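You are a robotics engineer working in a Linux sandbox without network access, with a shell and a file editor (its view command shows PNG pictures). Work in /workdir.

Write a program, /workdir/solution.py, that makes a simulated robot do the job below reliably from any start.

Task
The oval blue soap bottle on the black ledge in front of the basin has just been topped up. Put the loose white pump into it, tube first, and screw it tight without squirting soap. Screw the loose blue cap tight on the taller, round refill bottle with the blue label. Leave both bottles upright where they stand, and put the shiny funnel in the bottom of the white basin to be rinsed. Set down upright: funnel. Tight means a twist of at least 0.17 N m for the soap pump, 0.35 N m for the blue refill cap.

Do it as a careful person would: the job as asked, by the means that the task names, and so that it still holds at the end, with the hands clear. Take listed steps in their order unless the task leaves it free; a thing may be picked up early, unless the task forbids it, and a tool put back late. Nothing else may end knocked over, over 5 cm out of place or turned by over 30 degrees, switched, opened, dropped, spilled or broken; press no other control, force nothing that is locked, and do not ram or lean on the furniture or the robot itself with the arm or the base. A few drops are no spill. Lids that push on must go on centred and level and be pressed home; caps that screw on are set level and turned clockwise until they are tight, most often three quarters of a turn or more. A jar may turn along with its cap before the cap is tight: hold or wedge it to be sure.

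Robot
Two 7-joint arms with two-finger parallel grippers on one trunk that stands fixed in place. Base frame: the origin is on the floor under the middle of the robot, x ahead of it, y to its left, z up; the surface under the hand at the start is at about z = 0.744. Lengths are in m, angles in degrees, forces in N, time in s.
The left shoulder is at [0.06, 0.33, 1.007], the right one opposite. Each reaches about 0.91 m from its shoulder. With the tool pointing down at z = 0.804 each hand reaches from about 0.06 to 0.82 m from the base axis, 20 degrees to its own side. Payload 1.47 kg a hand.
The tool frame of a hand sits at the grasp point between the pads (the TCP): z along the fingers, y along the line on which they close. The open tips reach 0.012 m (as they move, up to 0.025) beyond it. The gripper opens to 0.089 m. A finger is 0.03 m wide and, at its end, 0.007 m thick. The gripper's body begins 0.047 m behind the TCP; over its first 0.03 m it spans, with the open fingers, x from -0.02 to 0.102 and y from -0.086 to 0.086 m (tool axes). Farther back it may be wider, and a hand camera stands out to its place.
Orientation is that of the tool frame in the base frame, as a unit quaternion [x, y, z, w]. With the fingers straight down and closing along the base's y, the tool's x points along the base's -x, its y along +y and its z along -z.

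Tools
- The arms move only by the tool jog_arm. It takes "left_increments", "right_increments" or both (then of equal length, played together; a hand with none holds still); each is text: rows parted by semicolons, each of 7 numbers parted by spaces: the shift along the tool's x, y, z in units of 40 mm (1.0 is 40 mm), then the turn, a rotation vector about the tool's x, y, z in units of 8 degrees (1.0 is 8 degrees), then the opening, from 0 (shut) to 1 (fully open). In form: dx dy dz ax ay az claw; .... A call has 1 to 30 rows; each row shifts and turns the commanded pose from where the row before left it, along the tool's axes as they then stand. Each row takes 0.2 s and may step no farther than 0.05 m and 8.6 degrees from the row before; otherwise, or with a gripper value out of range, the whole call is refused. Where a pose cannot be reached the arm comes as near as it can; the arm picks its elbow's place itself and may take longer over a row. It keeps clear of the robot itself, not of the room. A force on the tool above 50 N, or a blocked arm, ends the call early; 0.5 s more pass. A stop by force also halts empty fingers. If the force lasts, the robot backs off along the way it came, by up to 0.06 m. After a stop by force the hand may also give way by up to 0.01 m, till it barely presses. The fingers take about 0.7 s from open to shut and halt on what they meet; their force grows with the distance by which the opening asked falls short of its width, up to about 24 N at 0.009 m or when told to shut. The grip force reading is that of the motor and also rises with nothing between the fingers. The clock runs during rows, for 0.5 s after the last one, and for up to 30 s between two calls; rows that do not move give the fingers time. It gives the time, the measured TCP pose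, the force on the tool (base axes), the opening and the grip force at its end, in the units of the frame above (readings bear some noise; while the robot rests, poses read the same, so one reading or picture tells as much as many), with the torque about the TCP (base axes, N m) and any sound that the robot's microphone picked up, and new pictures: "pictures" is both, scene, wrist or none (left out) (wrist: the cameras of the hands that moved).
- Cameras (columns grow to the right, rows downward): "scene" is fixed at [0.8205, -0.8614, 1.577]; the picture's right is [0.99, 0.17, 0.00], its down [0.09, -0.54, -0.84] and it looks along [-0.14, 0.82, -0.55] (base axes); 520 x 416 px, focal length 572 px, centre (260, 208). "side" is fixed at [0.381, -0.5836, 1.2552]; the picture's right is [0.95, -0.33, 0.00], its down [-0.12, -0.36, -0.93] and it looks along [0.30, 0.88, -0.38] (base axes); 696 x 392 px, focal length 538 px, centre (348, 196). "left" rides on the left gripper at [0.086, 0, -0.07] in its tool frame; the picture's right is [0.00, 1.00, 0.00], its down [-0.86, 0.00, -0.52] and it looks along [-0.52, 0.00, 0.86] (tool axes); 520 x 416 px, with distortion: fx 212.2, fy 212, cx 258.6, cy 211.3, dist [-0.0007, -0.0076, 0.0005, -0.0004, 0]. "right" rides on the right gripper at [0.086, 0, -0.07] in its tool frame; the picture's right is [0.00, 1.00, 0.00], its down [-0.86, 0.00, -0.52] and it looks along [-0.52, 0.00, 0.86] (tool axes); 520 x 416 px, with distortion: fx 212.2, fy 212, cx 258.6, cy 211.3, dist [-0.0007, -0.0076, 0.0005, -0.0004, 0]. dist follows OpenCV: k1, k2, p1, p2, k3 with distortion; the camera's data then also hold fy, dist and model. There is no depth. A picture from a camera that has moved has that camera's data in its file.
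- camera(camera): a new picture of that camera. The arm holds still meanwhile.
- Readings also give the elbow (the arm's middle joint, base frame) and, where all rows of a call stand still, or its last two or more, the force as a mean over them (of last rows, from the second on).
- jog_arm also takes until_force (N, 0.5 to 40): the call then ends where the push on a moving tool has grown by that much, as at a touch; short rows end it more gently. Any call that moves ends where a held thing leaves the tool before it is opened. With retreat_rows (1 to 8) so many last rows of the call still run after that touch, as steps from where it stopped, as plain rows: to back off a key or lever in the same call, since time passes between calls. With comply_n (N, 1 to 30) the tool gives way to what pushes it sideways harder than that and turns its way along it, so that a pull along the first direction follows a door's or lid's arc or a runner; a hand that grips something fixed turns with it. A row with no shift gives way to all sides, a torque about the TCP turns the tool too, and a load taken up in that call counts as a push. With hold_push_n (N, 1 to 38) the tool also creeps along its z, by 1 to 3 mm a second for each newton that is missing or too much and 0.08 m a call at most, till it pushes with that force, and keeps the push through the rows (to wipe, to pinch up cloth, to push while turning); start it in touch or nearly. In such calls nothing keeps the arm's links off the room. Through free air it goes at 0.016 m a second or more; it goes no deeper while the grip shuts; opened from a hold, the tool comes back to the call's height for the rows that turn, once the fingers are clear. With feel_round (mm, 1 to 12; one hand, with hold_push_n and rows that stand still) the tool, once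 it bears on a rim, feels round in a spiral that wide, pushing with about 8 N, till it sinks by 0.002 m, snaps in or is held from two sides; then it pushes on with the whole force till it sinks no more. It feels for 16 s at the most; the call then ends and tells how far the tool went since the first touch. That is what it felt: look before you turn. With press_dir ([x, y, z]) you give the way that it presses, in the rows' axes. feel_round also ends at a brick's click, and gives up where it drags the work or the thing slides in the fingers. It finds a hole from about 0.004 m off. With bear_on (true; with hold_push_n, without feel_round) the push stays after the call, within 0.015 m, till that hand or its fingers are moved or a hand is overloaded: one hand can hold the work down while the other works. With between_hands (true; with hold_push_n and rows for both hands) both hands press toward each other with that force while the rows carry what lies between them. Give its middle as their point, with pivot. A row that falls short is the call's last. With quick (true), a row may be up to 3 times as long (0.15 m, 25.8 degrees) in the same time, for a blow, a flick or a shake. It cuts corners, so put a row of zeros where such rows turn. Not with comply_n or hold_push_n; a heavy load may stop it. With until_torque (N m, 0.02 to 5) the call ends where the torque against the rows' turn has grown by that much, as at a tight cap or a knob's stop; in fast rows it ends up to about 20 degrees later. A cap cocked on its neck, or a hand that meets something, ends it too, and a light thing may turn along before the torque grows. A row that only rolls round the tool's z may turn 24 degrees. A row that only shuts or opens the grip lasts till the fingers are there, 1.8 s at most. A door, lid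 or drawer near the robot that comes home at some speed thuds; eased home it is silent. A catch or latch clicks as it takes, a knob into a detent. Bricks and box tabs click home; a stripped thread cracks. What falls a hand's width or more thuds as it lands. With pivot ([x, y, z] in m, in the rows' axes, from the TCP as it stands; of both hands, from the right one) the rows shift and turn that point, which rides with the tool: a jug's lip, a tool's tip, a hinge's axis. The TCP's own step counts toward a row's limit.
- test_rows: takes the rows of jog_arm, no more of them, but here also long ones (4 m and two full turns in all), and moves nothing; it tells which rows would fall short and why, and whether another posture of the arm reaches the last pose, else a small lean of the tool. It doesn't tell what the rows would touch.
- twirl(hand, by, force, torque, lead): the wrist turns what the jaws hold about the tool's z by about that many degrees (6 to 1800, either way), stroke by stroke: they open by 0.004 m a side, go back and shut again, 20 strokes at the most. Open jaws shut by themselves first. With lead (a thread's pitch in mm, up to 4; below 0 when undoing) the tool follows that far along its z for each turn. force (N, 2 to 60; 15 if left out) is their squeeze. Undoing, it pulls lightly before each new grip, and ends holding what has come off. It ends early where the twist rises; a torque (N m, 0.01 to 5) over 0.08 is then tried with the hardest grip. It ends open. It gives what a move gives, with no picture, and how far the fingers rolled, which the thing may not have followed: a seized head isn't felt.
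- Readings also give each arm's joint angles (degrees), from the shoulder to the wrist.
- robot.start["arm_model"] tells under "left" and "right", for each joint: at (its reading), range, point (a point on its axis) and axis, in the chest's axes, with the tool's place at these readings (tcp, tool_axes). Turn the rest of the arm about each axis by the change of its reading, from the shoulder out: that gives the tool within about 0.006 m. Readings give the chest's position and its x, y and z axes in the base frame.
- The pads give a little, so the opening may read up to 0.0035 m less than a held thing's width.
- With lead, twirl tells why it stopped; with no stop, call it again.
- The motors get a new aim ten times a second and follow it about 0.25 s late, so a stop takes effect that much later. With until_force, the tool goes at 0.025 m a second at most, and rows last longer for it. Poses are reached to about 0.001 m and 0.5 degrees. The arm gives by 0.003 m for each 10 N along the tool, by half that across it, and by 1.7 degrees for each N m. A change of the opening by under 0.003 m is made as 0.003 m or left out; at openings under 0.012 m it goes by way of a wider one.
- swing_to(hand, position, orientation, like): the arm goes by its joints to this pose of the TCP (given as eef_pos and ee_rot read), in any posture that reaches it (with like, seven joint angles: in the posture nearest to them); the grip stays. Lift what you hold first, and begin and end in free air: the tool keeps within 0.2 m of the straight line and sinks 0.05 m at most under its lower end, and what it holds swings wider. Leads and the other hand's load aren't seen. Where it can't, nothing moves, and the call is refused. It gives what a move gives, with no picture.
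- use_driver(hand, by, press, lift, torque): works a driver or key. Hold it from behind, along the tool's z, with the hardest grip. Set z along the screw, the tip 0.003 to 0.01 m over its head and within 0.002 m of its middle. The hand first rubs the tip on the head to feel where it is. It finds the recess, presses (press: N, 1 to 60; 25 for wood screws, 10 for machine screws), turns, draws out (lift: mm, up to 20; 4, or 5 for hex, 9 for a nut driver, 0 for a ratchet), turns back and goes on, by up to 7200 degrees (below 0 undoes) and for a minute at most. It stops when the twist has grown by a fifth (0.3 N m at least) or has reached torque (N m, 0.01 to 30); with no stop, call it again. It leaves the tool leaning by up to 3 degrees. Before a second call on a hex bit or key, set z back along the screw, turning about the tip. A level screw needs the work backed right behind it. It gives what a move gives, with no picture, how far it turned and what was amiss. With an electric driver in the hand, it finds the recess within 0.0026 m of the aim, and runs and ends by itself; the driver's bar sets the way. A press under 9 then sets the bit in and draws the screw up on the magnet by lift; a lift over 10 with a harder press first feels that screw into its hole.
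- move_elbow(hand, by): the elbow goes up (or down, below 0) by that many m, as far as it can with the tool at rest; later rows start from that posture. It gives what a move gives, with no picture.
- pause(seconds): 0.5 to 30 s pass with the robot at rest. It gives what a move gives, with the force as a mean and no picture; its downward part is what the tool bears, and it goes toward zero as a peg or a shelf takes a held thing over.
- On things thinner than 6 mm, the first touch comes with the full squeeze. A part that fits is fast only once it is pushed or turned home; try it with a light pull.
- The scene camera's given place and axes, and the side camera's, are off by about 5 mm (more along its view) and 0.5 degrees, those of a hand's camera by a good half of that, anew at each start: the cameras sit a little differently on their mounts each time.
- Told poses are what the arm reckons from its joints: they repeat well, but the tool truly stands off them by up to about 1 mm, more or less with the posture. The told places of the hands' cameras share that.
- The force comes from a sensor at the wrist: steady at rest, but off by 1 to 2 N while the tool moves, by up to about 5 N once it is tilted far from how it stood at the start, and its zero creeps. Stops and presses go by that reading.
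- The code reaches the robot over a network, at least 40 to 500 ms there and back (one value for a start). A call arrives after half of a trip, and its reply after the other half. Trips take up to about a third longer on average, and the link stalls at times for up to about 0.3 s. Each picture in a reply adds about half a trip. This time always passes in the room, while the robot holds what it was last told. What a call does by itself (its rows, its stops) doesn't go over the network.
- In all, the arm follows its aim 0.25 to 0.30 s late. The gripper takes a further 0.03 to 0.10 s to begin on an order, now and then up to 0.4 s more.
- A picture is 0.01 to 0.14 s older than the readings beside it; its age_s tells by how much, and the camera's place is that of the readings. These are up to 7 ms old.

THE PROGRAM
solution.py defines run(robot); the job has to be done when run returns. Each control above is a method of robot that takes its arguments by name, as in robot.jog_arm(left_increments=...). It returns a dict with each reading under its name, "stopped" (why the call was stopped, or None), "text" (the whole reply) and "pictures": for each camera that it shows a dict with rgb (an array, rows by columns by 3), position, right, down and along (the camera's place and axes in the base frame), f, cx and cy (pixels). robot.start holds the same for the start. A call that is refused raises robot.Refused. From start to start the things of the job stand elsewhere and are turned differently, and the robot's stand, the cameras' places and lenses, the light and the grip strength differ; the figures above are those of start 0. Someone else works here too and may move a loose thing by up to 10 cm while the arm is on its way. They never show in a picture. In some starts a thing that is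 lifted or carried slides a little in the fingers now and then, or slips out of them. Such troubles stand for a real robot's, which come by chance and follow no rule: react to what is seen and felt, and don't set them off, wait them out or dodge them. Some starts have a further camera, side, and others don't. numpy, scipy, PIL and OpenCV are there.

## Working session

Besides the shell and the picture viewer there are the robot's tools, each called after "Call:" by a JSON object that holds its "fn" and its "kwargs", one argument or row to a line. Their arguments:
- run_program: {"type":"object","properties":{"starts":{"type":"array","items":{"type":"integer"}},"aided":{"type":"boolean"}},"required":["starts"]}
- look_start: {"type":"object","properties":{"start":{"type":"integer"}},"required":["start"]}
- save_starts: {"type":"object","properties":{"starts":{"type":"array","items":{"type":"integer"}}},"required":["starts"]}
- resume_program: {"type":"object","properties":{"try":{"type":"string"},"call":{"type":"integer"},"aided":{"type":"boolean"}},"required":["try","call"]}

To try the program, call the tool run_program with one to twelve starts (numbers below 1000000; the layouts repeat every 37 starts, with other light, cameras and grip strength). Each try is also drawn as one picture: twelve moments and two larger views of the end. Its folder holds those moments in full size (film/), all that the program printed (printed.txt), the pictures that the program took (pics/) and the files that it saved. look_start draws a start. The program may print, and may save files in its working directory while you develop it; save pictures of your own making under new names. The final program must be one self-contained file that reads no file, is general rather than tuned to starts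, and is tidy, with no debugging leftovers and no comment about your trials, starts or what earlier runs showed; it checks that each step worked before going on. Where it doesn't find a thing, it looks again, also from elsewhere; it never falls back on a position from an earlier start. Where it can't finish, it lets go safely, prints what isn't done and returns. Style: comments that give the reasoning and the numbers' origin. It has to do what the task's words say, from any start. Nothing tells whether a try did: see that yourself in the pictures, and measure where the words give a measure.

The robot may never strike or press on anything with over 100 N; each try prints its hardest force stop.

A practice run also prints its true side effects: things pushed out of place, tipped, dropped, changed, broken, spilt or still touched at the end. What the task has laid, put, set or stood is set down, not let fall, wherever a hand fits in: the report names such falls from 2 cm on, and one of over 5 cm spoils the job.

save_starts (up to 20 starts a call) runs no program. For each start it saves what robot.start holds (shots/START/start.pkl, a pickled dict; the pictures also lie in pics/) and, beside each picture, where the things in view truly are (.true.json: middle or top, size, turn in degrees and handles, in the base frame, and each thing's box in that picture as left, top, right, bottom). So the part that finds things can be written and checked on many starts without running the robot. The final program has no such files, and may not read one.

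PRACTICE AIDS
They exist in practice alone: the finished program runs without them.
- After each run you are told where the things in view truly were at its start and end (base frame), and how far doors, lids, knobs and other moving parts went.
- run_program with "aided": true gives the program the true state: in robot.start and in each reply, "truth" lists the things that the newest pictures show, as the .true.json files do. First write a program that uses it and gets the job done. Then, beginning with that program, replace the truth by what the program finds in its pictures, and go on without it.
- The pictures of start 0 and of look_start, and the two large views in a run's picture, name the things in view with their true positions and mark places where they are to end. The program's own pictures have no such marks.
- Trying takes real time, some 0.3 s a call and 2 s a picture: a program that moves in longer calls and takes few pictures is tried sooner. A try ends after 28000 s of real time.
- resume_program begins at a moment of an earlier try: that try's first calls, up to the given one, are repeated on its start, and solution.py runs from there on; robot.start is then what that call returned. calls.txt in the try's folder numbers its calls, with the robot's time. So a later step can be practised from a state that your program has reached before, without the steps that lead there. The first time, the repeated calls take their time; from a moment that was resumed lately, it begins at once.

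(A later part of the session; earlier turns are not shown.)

```bash
cd /workdir; cat dev/parts/25_shapes.py dev/parts/30_rig.py
```

```text
# ---------------------------------------------------------------------------------------------------------------------
# The things, with sizes measured in close pictures. A thing's frame lies in the middle of its foot, with z up; the
# soap bottle's x is its long axis. The pump's frame lies in the middle of its collar, with x along the nozzle.

WIDTH = {"pump": 0.0285, "cap": 0.033, "funnel": 0.0105, "soap": 0.079, "refill": 0.0645}  # where each is gripped
GRIP_Z = {"pump": -0.006, "cap": 0.002, "funnel": 0.052}  # how far down the fingers go: on collar, side and spout
SEAT_Z = {"pump": 0.8645, "cap": 0.9055}  # a top's height when it rests on the thread; on the neck's rim, 0.01 more
PITCH = 0.003  # of both threads: the collar sinks 0.0045 in the turn and a half that it takes
TUBE_TIP = np.array([-0.006, 0, -0.1095])  # the tube curves away from the nozzle


def ball_ring(radius, z, size, n):
    return [(*(radius * heading(360 * i / n))[:2], z, size) for i in range(n)]


BALLS = {
    "soap": np.array([(x, 0, z, 0.029) for x in (-0.013, 0.013) for z in (0.03, 0.05, 0.068)]
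                     + [(0, 0, 0.086, 0.025), (0, 0, 0.11, 0.015)]),
    "refill": np.array([(0, 0, z, 0.035) for z in (0.03, 0.05, 0.07, 0.09, 0.105, 0.118)] + [(0, 0, 0.16, 0.018)]),
    "cap": np.array(ball_ring(0.009, 0.009, 0.008, 4)),
    "funnel": np.array(ball_ring(0.03, 0.007, 0.006, 8)
                       + [(0, 0, 0.022, 0.021), (0, 0, 0.05, 0.007), (0, 0, 0.072, 0.006)]),
    "pump": np.array([(0, 0, 0, 0.0135), (0, 0, 0.02, 0.007), (0, 0, 0.036, 0.009), (0.018, 0, 0.037, 0.006),
                      (0.032, 0, 0.036, 0.006), (0, 0, -0.022, 0.007), (0, 0, -0.04, 0.004), (0, 0, -0.06, 0.003),
                      (-0.002, 0, -0.08, 0.003), (-0.005, 0, -0.106, 0.003)]),
}


def balls_of(name, T):
    return np.c_[place(T, BALLS[name][:, :3]), BALLS[name][:, 3]]


# For seeing, a shape is a list of convex parts: (points, look). A look weighs four ways in which a part can differ from
# what lies behind it: it is lighter, it is bluer, its lightness differs either way, or it is a bluer white (below 0:
# a yellower one). The last is all that tells the white pump and funnel from the white basin.
BRIGHT, DARK, BLUE, NAVY, HOLLOW = (1, 0, 0.3, 0), (-1, 0, 0, 0), (0, 1.5, 0, 0), (0, 1.5, 0.3, 0), (0, -1.5, 0, 0)
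MILKY, GLASS, CLEAR = (0.4, 0.5, 0.6, 0), (0, 1, 0.3, 0), (0.5, 0, 0.6, 0)
LILAC, CREAM = (0.25, 0, 0.5, 14), (0.35, 0, 0.55, -14)


def rings(profile, n=32, squareness=2):
    """Points round the z axis for rows (z, radius) or (z, half length, half width), given in mm."""
    angles = np.linspace(0, 2 * np.pi, n, endpoint=False)
    circle = np.array([np.cos(angles), np.sin(angles)])
    x, y = circle / np.linalg.norm(circle, squareness, 0)
    return np.concatenate([np.c_[row[1] * x, row[-1] * y, np.full(n, row[0])] for row in profile]) / 1000


def block(xs, ys, zs):
    """The corners of a box, given in mm."""
    return np.array([(x, y, z) for x in xs for y in ys for z in zs]) / 1000


def finger_shape(opening):
    """The convex parts of the two fingers, and those of the knuckles, links and palm behind them."""
    tip = np.array([0, opening / 2, tip_reach(opening)])
    finger = [block((-13.8, 13.8), ys, zs) + tip  # pad, blade and rib
              for ys, zs in (((0, 2.5), (-37.8, -2)), ((2.5, 7.5), (-40, -0.5)), ((2.5, 10.5), (-40, -18.5)))]
    joints = [block((-14, 17), (2.5, 15), (-62, -41)) + tip,
              np.r_[block((-14, 14), (8, 20), (-46,)) + tip, block((-14, 14), (8, 50), (-72,)) + tip * (1, 1, 0.6)]]
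    palm = block((-37, 37), (-40, 40), (-80, -50.5))
    return ([part * (1, side, 1) for part in finger for side in (1, -1)],
            [part * (1, side, 1) for part in joints for side in (1, -1)] + [palm])


SPHERE = rings([(1000 * math.sin(a), 1000 * math.cos(a)) for a in np.radians(range(-75, 76, 30))], 12)  # of radius 1
BOWL = [(872, 175.5, 237), (840, 174, 235), (805, 171, 228), (770, 155, 215), (750, 125, 175)]
BASIN = [(rings(BOWL, 64, 4.1), BRIGHT), (rings(BOWL[:1], 64, 4.1), BRIGHT), (rings([(780, 28)]), DARK)]  # and drain
COLLAR = [(rings(profile), LILAC) for profile in ([(-8.5, 14.5), (7, 14.5), (8.5, 12.7)], [(8.5, 7.6), (14.5, 7.6)],
                                                  [(14.5, 3.7), (25.5, 3.7)], [(25.5, 6.3), (34.5, 6.3)])]  # and stem
HEAD = [(block((6, 35.7), (-2, 2), (31.5, 35)), LILAC),
        (np.r_[rings([(35, 10.7), (40, 10.7), (41.5, 8.2)]), block((35.7,), (-4.1, 4.1), (34, 39))], LILAC)]
CHAMBER = [(rings([(-8.5, 6.1), (-24, 6.1), (-27, 3.6)]), LILAC), (rings([(-27, 3.6), (-42, 3.4)]), LILAC)]
TUBE = [rings([(z, 2.15)], 12) + (x / 1000, 0, 0) for x, z in ((0, -42), (-0.5, -65), (-2.5, -88), (-6, -109.5))]
CAP_MOUTH = [(rings([(18, 13.5)]), HOLLOW)]  # shows only on a cap that lies upside down
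SHAPES = {
    "soap": [(rings([(2, 31.5, 21.5), (8, 37.5, 27.5), (20, 39, 29.5), (35, 40, 29), (50, 38, 28.5), (64, 35.5, 25.5)],
                    32, 2.1), BLUE),
             (rings([(64, 36, 26), (80, 29.5, 22.5), (90, 24, 19.5), (100, 14.5, 13), (105, 11)]), GLASS),
             (rings([(105, 12), (121.5, 12)]), GLASS), (rings([(122.5, 12)]), BRIGHT)],
    "refill": [(rings([(-1, 32), (4, 34.3), (120, 33.1), (128, 30.7), (135, 28), (141, 24), (155, 13.2)]), MILKY),
               (rings([(155, 13), (171.5, 13)]), MILKY)],
    "cap": [(rings([(0, 16.5), (16.5, 16.5), (18, 15)]), NAVY)],
    "funnel": [(rings([(1, 36), (4, 36), (42, 7)]), CREAM), (rings([(42, 5.2), (78.5, 3.8)]), CREAM)],
    "pump": COLLAR + HEAD + CHAMBER + [(np.r_[a, b], CLEAR) for a, b in zip(TUBE, TUBE[1:])],
}


# ---------------------------------------------------------------------------------------------------------------------
# Moving. A way of doing something is an option (penalty, tool poses). Its margin is the least gap along it, and its
# penalty the margin that would be given up to avoid it.

LEAST_GAP = 0.003  # covers the errors of sight and of the arm, about a millimetre each
AMPLE_GAP = 0.02  # more than this is no better
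# Postures are sought with the elbow not behind the robot and the wrist not wound up.
POSTURE_RANGE = np.radians([(-110, -60, -110, 0, -150, -80, -175), (110, 100, 110, 160, 150, 130, 175)])
TRAVEL_COST = np.array([1, 1, 1, 1, 0.7, 0.7, 0.2])  # the outer joints sweep through less room
# At rest a hand hangs high in front of its own shoulder, out of the other one's way.
REST = {"left": np.radians([-42, -38, 30, 100, 15, 108, 0]), "right": np.radians([5, -30, 0, 110, 0, 100, 0])}


class Rig:
    """The robot, with what it has found out about its surroundings."""

    def __init__(self, robot):
        self.robot = robot
        self.reading = robot.start
        self.arms = {hand: Arm(robot.start, hand) for hand in OTHER}
        self.claw = {hand: 1.0 for hand in OTHER}  # the opening last asked for
        self.held = {hand: None for hand in OTHER}  # (name, the thing's pose in the tool frame)
        self.mount = {}  # each hand camera's pose in the tool frame
        self.room = None  # the pose of the room's frame
        self.things = {}  # each known thing's pose, as last seen or let go
        self.way_back = []  # the poses by which the thing last picked up can be put back
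        self.turned = {top: 0 for top in BOTTLE}  # degrees since the top was set on its thread
        self.random = np.random.default_rng(0)

    def tool(self, hand):
        return pose(self.reading[hand + "_eef_pos"], Rotation.from_quat(self.reading[hand + "_ee_rot"]).as_matrix())

    def joints(self, hand):
        return np.radians(self.reading[hand + "_joint angles"])

    def opening(self, hand):
        return self.reading[hand + "_gripper_width"]

    def twist(self, hand, centre):
        """The torque on the hand about the upright through `centre`."""
        lever = self.tool(hand)[:3, 3] - centre
        return self.reading[hand + "_wrist_torque"][2] + np.cross(lever, self.reading[hand + "_contact_force"])[2]

    def picture(self, camera):
        return self.robot.camera(camera=camera)["pictures"][camera]

    def call(self, control, **arguments):
        """Runs a control and tells why it stopped, if it did. Shut fingers that have closed up have lost their load."""
        self.reading = getattr(self.robot, control)(**arguments)
        for hand, held in self.held.items():
            if held and self.claw[hand] == 0 and self.opening(hand) < 0.5 * WIDTH[held[0]]:
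                name = held[0]
                self.things[name], self.held[hand] = self.holding(hand), None
                if not self.on_bottle(name):
                    del self.things[name]
                raise Unfinished("the %s slipped out of the fingers" % name)
        return self.reading["stopped"]

    def holding(self, hand):
        """The pose of the thing in this hand."""
        return self.tool(hand) @ self.held[hand][1]

    def where(self):
        """The poses of the known things, those in the hands included."""
        return {**self.things, **{held[0]: self.holding(hand) for hand, held in self.held.items() if held}}

    def axis(self, bottle, z):
        """The point at this height on a bottle's axis."""
        return np.r_[self.things[bottle][:2, 3], z]

    def on_bottle(self, top):
        """Whether the pump or the cap is on its bottle: over the neck (radius 0.012), or with the tube inside it."""
        if top not in self.things or BOTTLE.get(top) not in self.things:
            return False
        off = self.where()[top][:3, 3] - self.axis(BOTTLE[top], SEAT_Z[top])
        return np.linalg.norm(off[:2]) < 0.012 and abs(off[2]) < (0.1 if top == "pump" else 0.02)

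    def carried(self, hand, opening=None):
        """The balls that ride on the tool: the hand and what it holds."""
        balls = hand_balls(self.opening(hand) if opening is None else opening)
        return np.r_[balls, balls_of(*self.held[hand])] if self.held[hand] else balls

    def gaps(self, hand, centres, radii, ignore):
        """Each ball's gap to the room, the other arm and all things but those to be ignored."""
        other = OTHER[hand]
        arm, sizes = self.arms[other].balls(self.joints(other)[None], self.carried(other))
        ignore = list(ignore) + [held[0] for held in self.held.values() if held]
        things = [balls_of(name, T) for name, T in self.things.items() if name not in ignore]
        near = np.vstack([np.c_[arm[0], sizes]] + things)
        gaps = (cdist(centres.reshape(-1, 3), near[:, :3]) - near[:, 3]).min(1).reshape(len(centres), -1) - radii
        boxes = FIXTURES if self.things else FIXTURES + UNSEEN
        return np.minimum(gaps, room_clearance(self.room, centres, radii, boxes))

    def arm_gaps(self, hand, Q, carried, ignore=()):
        """The gaps of a whole arm. The last is the hand's to its own arm, less the berth that the robot keeps there."""
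        centres, radii = self.arms[hand].balls(Q, carried)
        own = np.linalg.norm(centres[:, 14:, None] - centres[:, None, :9], axis=3) - radii[14:, None] - radii[:9]
        return np.c_[self.gaps(hand, centres, radii, ignore), own.min((1, 2)) - 0.054]

    def clearance(self, hand, Q, carried, ignore=()):
        return self.arm_gaps(hand, Q, carried, ignore).min(1)

    def rate(self, hand, Q, poses, carried, ignore=()):
        """Follows the poses from each posture as jog_arm would; gives the last postures and the margins."""
        arm, Q, margin = self.arms[hand], Q.copy(), np.full(len(Q), AMPLE_GAP)
        for T in [poses[0]] + [T for A, B in zip(poses, poses[1:]) for T in between(A, B, 0.025, 15)]:
            live = margin > -0.01
            if not live.any():
                break
            Q[live], ease = arm.solve(Q[live], T, 4)
            # The arm's own limits are scaled to count as gaps: a joint 13 degrees from its stop, an elbow 47 degrees
            # from straight and an ease of 0.07 are each as good as an ample gap.
            spare = np.degrees(np.minimum(Q[live] - arm.low, arm.high - Q[live]).min(1))
            limits = [(spare - 3) / 500, (np.degrees(Q[live, 3]) - 27) / 1000, (ease - 0.03) / 2]
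            margin[live] = np.min([margin[live], self.clearance(hand, Q[live], carried, ignore), *limits], 0)
        return Q, margin

    def postures(self, hand, T):
        """Postures that reach T, sought from the present one and from 60 at random."""
        seeds = np.r_[self.joints(hand)[None], self.random.uniform(*POSTURE_RANGE, (60, 7))]
        Q, ease = self.arms[hand].solve(seeds, T, 30)
        return Q[(ease > 0) & np.all((POSTURE_RANGE[0] <= Q) & (Q <= POSTURE_RANGE[1]), 1)]

    def choose(self, hand, options, carried, ignore=()):
        """The best option and the posture to begin it in: (margin, index, posture). The margin is -1 if none will do."""
        # The hand's gaps need no posture and bound the margin, so most options can be passed over cheaply.
        sweeps = [np.array([place(T, carried[:, :3]) for T in poses]) for _, poses in options]
        bounds = [min(AMPLE_GAP, self.gaps(hand, centres, carried[:, 3], ignore).min()) for centres in sweeps]
        best_score, best = -np.inf, (-1, None, None)
        for index in sorted(range(len(options)), key=lambda i: options[i][0] - bounds[i]):
            penalty, poses = options[index]
            if bounds[index] < LEAST_GAP or bounds[index] - penalty < best_score + 0.004:
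                continue
            Q = self.postures(hand, poses[0])
            if len(Q):
                margin = self.rate(hand, Q, poses, carried, ignore)[1]
                travel = np.linalg.norm((Q - self.joints(hand)) * TRAVEL_COST, axis=1)
                score = margin - penalty - 0.002 * travel - (margin < LEAST_GAP)
                i = np.argmax(score)
                if score[i] > best_score:
                    best_score, best = score[i], (margin[i], index, Q[i])
        return best

    def route(self, hand, goal, margin):
        """Postures that lead to the goal by straight joint moves, from two random trees; none if they don't meet."""
        arm, carried, start = self.arms[hand], self.carried(hand), self.joints(hand)
        ends = np.array([start, goal])
        given = np.minimum(self.arm_gaps(hand, ends, carried), AMPLE_GAP) - LEAST_GAP
        lowest = arm.forward(ends)[0][:, 2].min() - 0.02  # swing_to refuses to sink much under its lower end

        def free(a, b):
            # Near the ends the gaps can't be better than there; they have to grow by 0.05 for each radian away.
            Q = np.linspace(a, b, 2 + int(np.abs(b - a).sum() / 0.05))
            need = (given.min(1) + 0.05 * np.linalg.norm(Q[:, None] - ends, axis=2)).min(1, keepdims=True)
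            need = np.clip(need, np.minimum(given.min(0), 0), margin)
            return arm.forward(Q)[0][:, 2].min() > lowest and all(
                (self.arm_gaps(hand, Q[k::4], carried) > need[k::4]).all() for k in range(min(4, len(Q))))

        def straightened(way):
            if len(way) == 1:
                return []
            reach = next(j for j in range(len(way) - 1, 0, -1) if j == 1 or free(way[0], way[j]))
            return [way[reach]] + straightened(way[reach:])

        if free(start, goal):
            return [goal]
        trees = [[[start]], [[goal]]]
        for attempt in range(1000):
            mine, theirs = trees[attempt % 2], trees[1 - attempt % 2]
            # The aims stray ever farther from the direct way. If that doesn't do, the way is narrow, like a doorway:
            # then the arm aims to stand upright, where it needs least room, and takes the freest of 12 short steps.
            narrow, stray = attempt > 300, 0.15 + min(1, attempt / 300)
            aim = start + self.random.uniform() * (goal - start) + self.random.normal(0, stray, 7)
            if narrow and self.random.uniform() < 0.7:
                aim[[1, 3]] = self.random.normal((0, 0.2), 0.3)
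            branch = min(mine, key=lambda way: np.linalg.norm(way[-1] - aim))
            step = (aim - branch[-1]) * min(1, 0.7 / np.linalg.norm(aim - branch[-1]))
            steps = step / 2 + self.random.normal(0, 0.15, (12, 7)) if narrow else step[None]
            Q = np.clip(branch[-1] + steps, arm.low + 0.1, arm.high - 0.1)
            new = Q[np.argmax(self.clearance(hand, Q, carried))]
            if free(branch[-1], new):
                mine.append(branch + [new])
                link = min(theirs, key=lambda way: np.linalg.norm(way[-1] - new))
                if free(new, link[-1]):
                    return straightened((mine[-1] + link[::-1])[::-1 if attempt % 2 else 1])
        return []

    def swing(self, hand, goal):
        """Takes the arm to a posture by the widest route, in hops short enough (0.8 rad) for swing_to to keep to it."""
        for margin in (AMPLE_GAP, 0.015, 0.01, 0.007):
            way = self.route(hand, goal, margin)
            hops = [q for a, b in zip([self.joints(hand)] + way, way)
                    for q in np.linspace(a, b, 2 + int(np.abs(b - a)[:6].max() / 0.8))[1:]]
            if hops and all(self.hop(hand, q) for q in hops):
                return True
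        return False

    def hop(self, hand, q):
        """One swing_to; if that is refused, a jog or two half hops. Tells whether the arm is near the posture then."""
        tcp, R = self.arms[hand].forward(q[None])[:2]
        try:
            stopped = self.call("swing_to", hand=hand, position=list(tcp[0]), like=list(np.degrees(q)),
                                orientation=list(Rotation.from_matrix(R[0]).as_quat()))
        except self.robot.Refused:
            poses, now = [self.tool(hand), pose(tcp[0], R[0])], self.joints(hand)
            if self.rate(hand, now[None], poses, self.carried(hand))[1][0] < 0.005:
                return np.abs(q - now).max() > 0.6 and self.hop(hand, (now + q) / 2) and self.hop(hand, q)
            stopped = self.jog(hand, poses[1:])
        if stopped:
            raise Unfinished("the %s arm was halted (%s)" % (hand, stopped))
        return self.near(hand, q)

    def near(self, hand, q):
        """Whether the arm is in this posture, but for the leeway that it takes in placing its elbow."""
        return np.abs(self.joints(hand) - q).max() < 0.25

    def jog(self, hand, poses, opening=None, step=0.03, rest=0, **options):
        """Leads the tool straight through the poses, `step` a row, and rests some rows; tells why it stopped, if so."""
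        if opening is not None:
            self.claw[hand] = opening / OPEN
        path = [self.tool(hand)]
        for T in poses:
            path += between(path[-1], T, step, 8)
        path = path[1:] + [path[-1]] * rest
        while path:
            # jog_arm takes 30 rows of up to 0.05 and 8.6 degrees, in units of 0.04 and 8 degrees.
            A, rows = self.tool(hand), []
            while path and len(rows) < 29:
                for B in between(A, path.pop(0), 0.045, 8.5):
                    D = np.linalg.inv(A) @ B
                    spin = Rotation.from_matrix(D[:3, :3]).as_rotvec(degrees=True)
                    rows.append(" ".join("%.5f" % v for v in [*D[:3, 3] / 0.04, *spin / 8, self.claw[hand]]))
                    A = B
            stopped = self.call("jog_arm", **{hand + "_increments": "; ".join(rows)}, **options)
            if stopped:
                return stopped
        return None

    def move(self, hand, poses, opening=None, **options):
        """A jog that is not meant to meet anything."""
        stopped = self.jog(hand, poses, opening, **options)
        if stopped:
            raise Unfinished("the %s arm was halted (%s)" % (hand, stopped))

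    def feel_way(self, hand, T):
        """Moves slowly and stops at 3 N, just over the error of a moving hand's reading; tells whether it touched."""
        return bool(self.jog(hand, [T], step=0.004, until_force=3))

    def grip(self, hand, opening):
        """Opens or shuts the fingers; gives the opening that they reach."""
        self.move(hand, [], opening, rest=1)
        return self.opening(hand)

    def go(self, hand, options, opening=None, ignore=()):
        """Brings the hand to the first pose of the best option, in a posture fit for the rest; gives its poses."""
        carried = self.carried(hand, opening)
        if opening is not None and opening < self.opening(hand) - 0.002:  # narrow fingers travel more easily
            self.grip(hand, opening)
        for attempt in range(5):
            margin, index, q = self.choose(hand, options, carried, ignore)
            if margin < LEAST_GAP:
                continue
            (penalty, poses), now = options[index], self.carried(hand)
            options[index] = (penalty + 0.005, poses)  # should it fail, the others get their turn
            start, goal = self.tool(hand), poses[0]
            need = min(0.015, self.clearance(hand, np.array([self.joints(hand), q]), now).min() - LEAST_GAP)
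            top = max(start[2, 3], goal[2, 3], 0.98)  # over the bottles
            # A jog keeps the posture, so it has to do nearly as well as the best one: direct, backed off, or over.
            for vias in ([], [backed(start, 0.04), backed(goal, 0.04)],
                         [shifted(T, (top - T[2, 3]) * UP) for T in (start, goal)]):
                Q, on_the_way = self.rate(hand, self.joints(hand)[None], [start] + vias + [goal], now)
                if on_the_way[0] > need and self.rate(hand, Q, poses, carried, ignore)[1][0] > 0.7 * margin:
                    self.move(hand, vias + [goal])
                    break
            else:
                if not self.swing(hand, q):
                    continue
            self.move(hand, [goal], opening)
            # The arm picks its elbow's place itself, so the posture that it has really taken is rated once more.
            reached = self.rate(hand, self.joints(hand)[None], poses, carried, ignore)[1][0]
            if reached > min(0.5 * margin, 0.01 - 0.002 * attempt):
                return poses
        raise Unfinished("the %s arm finds no free way" % hand)

    def way_up(self, hand, height):
        """Poses that lift the hand, edging away from whatever comes within 0.012 of it or of its load."""
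        balls, poses = self.carried(hand), [self.tool(hand)]
        nudges = np.array([(x, y, a) for x in (0, -1, 1) for y in (0, -1, 1) for a in (0, -1, 1)])
        while poses[-1][2, 3] < poses[0][2, 3] + height:
            rise = 0.003 if len(poses) < 4 else 0.01  # slowly at first, to get out from under an overhang
            steps = [shifted(about(poses[-1][:3, 3], 1.5 * a) @ poses[-1], [0.003 * x, 0.003 * y, rise])
                     for x, y, a in nudges]
            gaps = self.gaps(hand, np.array([place(T, balls[:, :3]) for T in steps]), balls[:, 3], ())
            cost = np.sum(np.maximum(0, 0.012 - gaps) ** 3, 1) + 3e-8 * np.abs(nudges).sum(1)  # straight up, if free
            poses.append(steps[np.argmin(cost)])
        return poses
```

```bash
cd /workdir; cat dev/parts/35_view.py dev/parts/40_sight.py
```

```text
# ---------------------------------------------------------------------------------------------------------------------
# Fitting shapes to pictures. A shape's outline is sampled, and at each sample the picture is compared `reach` pixels
# inside and outside it. A wide reach draws the fit in from afar; a narrow one makes it exact.

FAR, OUT_OF_SIGHT = 9, 99  # depths: of the background, and of what a camera cannot see
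FAINT = 0.2  # the support that grain and texture give by chance; only what lies above it speaks for a pose


class View:
    """A picture, the camera that took it, and what hides the things from that camera."""

    def __init__(self, picture, camera=None):
        axes = Rotation.from_matrix(np.column_stack([picture[k] for k in ("right", "down", "along")])).as_matrix()
        self.camera = pose(picture["position"], axes) if camera is None else camera
        self.focal = np.array([picture["f"], picture.get("fy", picture["f"])])
        self.centre = np.array([picture["cx"], picture["cy"]]) - 0.5  # OpenCV counts from the first pixel's middle
        self.lens = picture.get("dist", np.zeros(5))
        # Dividing by the whitest twentieth takes out brightness and colour cast; the root evens out the grain.
        rgb = np.asarray(picture["rgb"], np.float32)
        root = np.sqrt((rgb + 3) / (np.percentile(rgb, 95, axis=(0, 1)).astype(np.float32) + 3))
        looks = np.dstack([root.mean(2), root[..., 2] - root[..., 0]])  # lightness and blueness
        self.looks = {reach: cv2.GaussianBlur(looks, (0, 0), 0.6 * reach) for reach in (1, 2, 3, 4, 8)}
        self.cover = np.full(rgb.shape[:2], FAR, np.float32)  # the depth of the nearest known thing at each pixel
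        self.cover[:3] = self.cover[-3:] = self.cover[:, :3] = self.cover[:, -3:] = 0

    def project(self, P):
        """Pixels and depths of points, by OpenCV's lens model; that is kept from folding back outside the picture."""
        C = (P - self.camera[:3, 3]) @ self.camera[:3, :3]
        depth = np.maximum(C[..., 2], 0.01)
        x, y = np.clip(C[..., 0] / depth, -2.5, 2.5), np.clip(C[..., 1] / depth, -2.5, 2.5)
        k1, k2, p1, p2, k3 = self.lens
        r = np.minimum(x * x + y * y, 3)
        bulge = 1 + r * (k1 + r * (k2 + r * k3))
        u = x * bulge + 2 * p1 * x * y + p2 * (r + 2 * x * x)
        v = y * bulge + 2 * p2 * x * y + p1 * (r + 2 * y * y)
        pixels = np.stack([u, v], -1) * self.focal + self.centre
        return pixels.astype(np.float32), np.where(C[..., 2] > 0.01, depth, OUT_OF_SIGHT)

    def without(self, parts):
        """This view with convex parts, and a border of two pixels round them, hiding what lies behind them."""
        view = copy.copy(self)
        for part in parts:
            pixels, depths = self.project(part)
            depth = float(np.median(depths))
            if depth < FAR:
                layer, hull = np.full_like(view.cover, FAR), cv2.convexHull(np.rint(pixels).astype(np.int32))
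                cv2.fillConvexPoly(layer, hull, depth)
                cv2.polylines(layer, [hull], True, depth, 4)
                view.cover = np.minimum(view.cover, layer)
        return view

    def outline(self, shape, T, spacing):
        """Samples of the outline of a shape at T: points in its own frame, outward normals in the picture, looks."""
        hulls, samples = [], []
        for points, look in shape:
            pixels = self.project(place(T, points))[0]
            order = cv2.convexHull(pixels, returnPoints=False)[:, 0]
            order = np.r_[order, order[0]]
            sides = np.diff(pixels[order], axis=0)
            way = np.r_[0, np.cumsum(np.linalg.norm(sides, axis=1))]
            marks = np.arange(spacing / 2, way[-1], spacing)
            along = sides[np.searchsorted(way, marks) - 1]
            normals = along[:, ::-1] * (1, -1) / np.linalg.norm(along, axis=1, keepdims=True)
            places = [np.interp(marks, way, column) for column in np.c_[points, pixels][order].T]
            hulls.append(pixels[order])
            samples.append(np.column_stack([*places, normals, np.tile(look, (len(marks), 1))]))

        def on_outside(i, row):  # where one part lies in front of another there is no edge, but for flat rims
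            return np.ptp(shape[i][0][:, 2]) == 0 or all(
                cv2.pointPolygonTest(hull, tuple(row[3:5] + row[5:7]), False) < 0
                for j, hull in enumerate(hulls) if j != i)

        kept = np.reshape([row for i, rows in enumerate(samples) for row in rows if on_outside(i, row)], (-1, 11))
        return kept[:, :3], kept[:, 5:7].astype(np.float32), kept[:, 7:].astype(np.float32)

    def support(self, outline, poses, reach):
        """For each pose and sample, how well the edge shows there (-1 to 1); not a number where it is out of sight."""
        points, normals, look = outline
        if not len(points):
            return np.zeros((len(poses), 0))
        pixels, depth = self.project(points @ poses[:, :3, :3].transpose(0, 2, 1) + poses[:, None, :3, 3])
        inner, outer = (cv2.remap(self.looks[reach], pixels + side * reach * normals, None, cv2.INTER_LINEAR)
                        for side in (-1, 1))
        light, blue = np.moveaxis(inner - outer, 2, 0)
        tint = blue * np.minimum(inner, outer)[..., 0] ** 3  # counts only where both sides are white
        edge = look[:, 0] * light + look[:, 1] * blue + look[:, 2] * np.abs(light) + np.maximum(0, look[:, 3] * tint)
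        edge /= np.abs(edge) + 0.1  # a step of a tenth counts half, so that a glint can't outweigh a whole outline
        return np.where(cv2.remap(self.cover, pixels, None, cv2.INTER_NEAREST) > depth, edge, np.nan)


def supports(views, outlines, poses, reach):
    return np.hstack([view.support(outline, poses, reach) for view, outline in zip(views, outlines)])


def edges_at(shape, T, views, reach):
    """The support of those samples of the shape's outline that are in sight."""
    edges = supports(views, [view.outline(shape, T, 1 + reach) for view in views], T[None], reach)
    return edges[np.isfinite(edges)]


def shows(edges, least):
    """Whether enough of an outline is in sight to judge by (25 samples), with at least this mean support."""
    return len(edges) >= 25 and edges.mean() > least


def moved(T, steps, frame):
    """T shifted and turned (in radians) by each row of steps, along and about the axes of `frame`."""
    D = np.tile(np.eye(4), (len(steps), 1, 1))
    D[:, :3, :3], D[:, :3, 3] = Rotation.from_rotvec(steps[:, 3:]).as_matrix(), steps[:, :3]
    return frame @ D @ np.linalg.inv(frame) @ T


def fit(shape, guess, spread, views, frame=None, reaches=(4, 2, 1)):
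    """The pose near `guess` whose outline the views show best, and that outline's support.

    `spread` is how far off the guess may be, in mm along and degrees about the axes of `frame`. Each round draws 160
    poses, and centres and narrows the next draw on the best 20 (the cross-entropy method).
    """
    frame = pose(guess[:3, 3]) if frame is None else frame
    spread = np.array(spread, float) * np.repeat([0.001, math.pi / 180], 3)
    random = np.random.default_rng(0)
    T, best, scatter = guess, np.zeros(6), np.eye(6)
    for reach in reaches:
        outlines = [view.outline(shape, T, 1 + reach) for view in views]
        for _ in range(7 if reach == 1 else 3):
            draws = best + random.normal(size=(160, 6)) @ np.linalg.cholesky(scatter).T * (spread > 0)
            edges = supports(views, outlines, moved(guess, draws * spread, frame), reach)
            cost = 0.25 * np.sum(draws ** 2, 1) - np.nansum(edges - FAINT, 1)  # what isn't seen stays as guessed
            elite = draws[np.argsort(cost)[:20]]
            scatter = 0.25 * scatter + 0.75 * (elite - best).T @ (elite - best) / len(elite) + 1e-6 * np.eye(6)
            best = elite.mean(0)
        T = moved(guess, best[None] * spread, frame)[0]
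    return T, edges_at(shape, T, views, reaches[-1])


def scan(shape, anchors, half, step, views, reach):
    """Tries the shape on a level grid round each anchor; gives each anchor's best pose, the best ones first."""
    line = np.arange(-half, half + step / 2, step)
    shifts = np.array([pose([x, y, 0]) - np.eye(4) for x in line for y in line])
    found = []
    for T in anchors:
        edges = supports(views, [view.outline(shape, T, 1 + reach) for view in views], T + shifts, reach)
        score = np.nansum(edges - FAINT, 1)
        found.append((score.max(), T + shifts[score.argmax()]))
    return [T for _, T in sorted(found, key=lambda entry: -entry[0])]


# ---------------------------------------------------------------------------------------------------------------------
# Seeing the things

# Squares of 0.06 that cover wherever a loose thing can be: the ledge, the near part of the counter and the basin.
CELLS = ([(x, y, LEDGE_Z) for x in (-0.275, -0.215, -0.155) for y in np.arange(-0.47, 0.26, 0.06)]
         + [(x, y, LEDGE_Z) for x in (-0.455, -0.395, -0.335, -0.095, -0.035) for y in (-0.41, -0.35, -0.29)]
         + [(x, y, BASIN_Z) for x in (-0.09, -0.03, 0.03, 0.09) for y in np.arange(-0.15, 0.16, 0.06)])
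# How the things that aren't round may rest. The pump lies on its collar, rolled until its nozzle touches down.
STANCES = {"soap": [pose([0, 0, 0], turn(UP, yaw)) for yaw in range(0, 180, 15)],
           "pump": [pose([0, 0, 0.0145], turn(UP, yaw) @ turn([0, 1, 0], 90) @ turn(UP, spin))
                    for yaw in range(0, 360, 10) for spin in (76, -76)]}
CORES = {"pump": [(0.0145 * (SPHERE + UP), BRIGHT)]}  # however it lies, its collar is a white blob
# The mean support to ask for lies between what a true outline and what the bare room gives; it is lower for the
# bottles, which are partly clear. A search tries many more places than a second look, and so asks for more.
CLEARLY = {"soap": 0.32, "refill": 0.44, "pump": 0.5, "cap": 0.5, "funnel": 0.47}
STILL_THERE = {"soap": 0.22, "refill": 0.22, "pump": 0.45, "cap": 0.42, "funnel": 0.3}
# A held thing can slide and swivel along the pads, but not toward them: mm and degrees on the tool's axes.
SLIDES = {"pump": (3, 0.5, 4, 4, 3, 0.5), "cap": (3.5, 0.5, 4, 0.5, 3, 0.5), "funnel": (3.5, 0.5, 4, 0.5, 1, 0.5)}


def look(rig, hand):
    """The view of a hand's camera, less the grippers and the other arm."""
    other = OTHER[hand]
    grippers = [place(rig.tool(side), part) for side in OTHER
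                for parts in finger_shape(rig.opening(side)) for part in parts]
    balls = hand_balls(rig.opening(other))
    centres, radii = rig.arms[other].balls(rig.joints(other)[None], balls[balls[:, 2] < -0.06])  # behind the fingers
    arm = [centre + radius * SPHERE for centre, radius in zip(centres[0], radii)]
    return View(rig.picture(hand), rig.tool(hand) @ rig.mount[hand]).without(grippers + arm)


def apart(rig, name, views):
    """The views less all known things but this one."""
    parts = [place(T, points) for other, T in rig.where().items() if other != name for points, _ in SHAPES[other]]
    return [view.without(parts) for view in views]


def calibrate(rig, hand):
    """Finds the camera's true place on the hand from the dark fingers before the white basin; tells if they showed.

    As told, it is off by some 3 mm and 0.3 degrees, which is more than the play of a top on its neck.
    """
    T, (fingers, joints) = rig.tool(hand), finger_shape(rig.opening(hand))
    view = View(rig.picture(hand)).without([place(T, part) for part in joints])
    view.cover = np.where(view.cover < FAR, 0, view.cover)  # dark against dark has no edge, whichever is in front
    shape = [(part, DARK) for part in fingers]
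    seen, edges = fit(shape, T, (2.5, 2.5, 4, 0.3, 0.3, 0.3), [view], view.camera, (8, 4, 2, 1, 1))
    found = shows(edges, 0.5)
    rig.mount[hand] = np.linalg.inv(seen if found else T) @ view.camera
    return found


def find_basin(rig, views):
    """Places the room by the basin's outline, roughly at first and finely the next time; tells whether it showed."""
    if rig.room is None:
        grid = [pose([x, y, 0]) for x in np.arange(0.55, 1.2, 0.1) for y in np.arange(-0.2, 0.6, 0.1)]  # within reach
        guess = scan(BASIN, grid, 0.05, 0.01, views, 4)[0]
        room, edges = fit(BASIN, guess, (8, 8, 0, 0, 0, 1), views, reaches=(8, 4))
    else:
        room, edges = fit(BASIN, rig.room, (10, 10, 0, 0, 0, 1), views, reaches=(8, 4, 2, 1))
    found = shows(edges, 0.3)
    if found:
        rig.room = room
    return found


def free_spot(rig, name, T):
    """Whether a thing could be there at all: not deep in the room's fixtures or in another thing."""
    balls = balls_of(name, T)
    centres, radii = balls[:, :3], balls[:, 3]
    others = [balls_of(other, P) for other, P in rig.where().items() if other != name]
    return (room_clearance(rig.room, centres, np.minimum(radii, centres[:, 2] - LEDGE_Z)).min() > -0.015
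            and all((cdist(centres, near[:, :3]) - radii[:, None] - near[:, 3]).min() > -0.01 for near in others))


def find(rig, name, views):
    """Searches the ledge, the counter and the basin for a thing; the eight likeliest squares get a full fit."""
    views, shape, found = apart(rig, name, views), SHAPES[name], []
    for spot in scan(CORES.get(name, shape), [rig.room @ pose(cell) for cell in CELLS], 0.03, 0.004, views, 3)[:8]:
        T = scan(shape, [spot @ stance for stance in STANCES.get(name, [np.eye(4)])], 0.008, 0.002, views, 2)[0]
        T, edges = fit(shape, T, (4, 4, 0, 0, 0, 12 * (name in STANCES)), views)
        # White things show less in the basin. At the drain no allowance is made, since its ring looks like a funnel's.
        from_drain = np.linalg.norm((T - rig.room)[:2, 3])
        pale = name in ("pump", "funnel") and spot[2, 3] > LEDGE_Z and from_drain > 0.04
        if shows(edges, CLEARLY[name] * (0.75 if pale else 1)) and free_spot(rig, name, T):
            found.append((np.sum(edges - FAINT), T))
    if found:
        rig.things[name] = max(found, key=lambda entry: entry[0])[1]


def refine(rig, name, views):
    """Measures anew a thing that is within 0.01 of where it was. False if that place is in sight and it is gone."""
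    views, shape = apart(rig, name, views), SHAPES[name]
    T = scan(shape, [rig.things[name]], 0.01, 0.002, views, 3)[0]
    T, edges = fit(shape, T, (3, 3, 0, 0, 0, 3 * (name == "pump")), views)
    if shows(edges, STILL_THERE[name]):
        rig.things[name] = T
        return True
    return not shows(edges, -1)


def confirm(rig, name, views):
    """Checks that a thing is still as it was, since someone may have moved it; if not, it has to be searched for."""
    if not refine(rig, name, views):
        del rig.things[name]
        raise Unfinished("the %s is not where it was" % name)
    if name == "cap" and shows(edges_at(CAP_MOUTH, rig.things[name], views, 2), FAINT):
        raise Unfinished("the cap lies upside down")


def check_held(rig, hand, views):
    """Measures how the held thing sits in the fingers now. A long slide is followed in up to three fits."""
    name, T = rig.held[hand][0], rig.tool(hand)
    views = apart(rig, name, views)
    reaches = (4, 2, 1) if name == "funnel" else (8, 4, 2, 1)  # the widest would span the spout
    for _ in range(3):
        guess = rig.holding(hand)
        pads = pose(place(guess, GRIP_Z[name] * UP), T[:3, :3])
        seen, edges = fit(SHAPES[name], guess, SLIDES[name], views, pads, reaches)
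        if shows(edges, 0.25):
            rig.held[hand] = (name, np.linalg.inv(T) @ seen)
        if distance(guess, rig.holding(hand)) < 0.005:
            return


def check_top(rig, top, views):
    """Measures the top on its bottle, and in the first view the way that the pump's nozzle points."""
    known = rig.things[top]
    level = pose(rig.axis(BOTTLE[top], min(known[2, 3], SEAT_Z[top] + 0.004)), turn(UP, azimuth(known[:3, 0])))
    T, edges = fit(COLLAR if top == "pump" else SHAPES[top], level, (2, 2, 4, 4, 4, 0), views, reaches=(8, 4, 2, 1))
    if not shows(edges, 0.3):
        del rig.things[top]
        raise Unfinished("the %s is not on its bottle" % top)
    if T[2, 3] < SEAT_Z[top] + 0.003:  # down on the thread it can only be level
        T = pose(T[:3, 3], level[:3, :3])

    def score(degrees):  # only strong edges count, and in doubt the nozzle points as it was left
        edges = edges_at(COLLAR + HEAD, T @ about(np.zeros(3), degrees), views[:1], 1)
        return np.sum(edges - 0.5) + 3 * (abs(degrees) <= 10)

    rig.things[top] = T @ about(np.zeros(3), max(range(-180, 180, 5), key=score)) if top == "pump" else T
```

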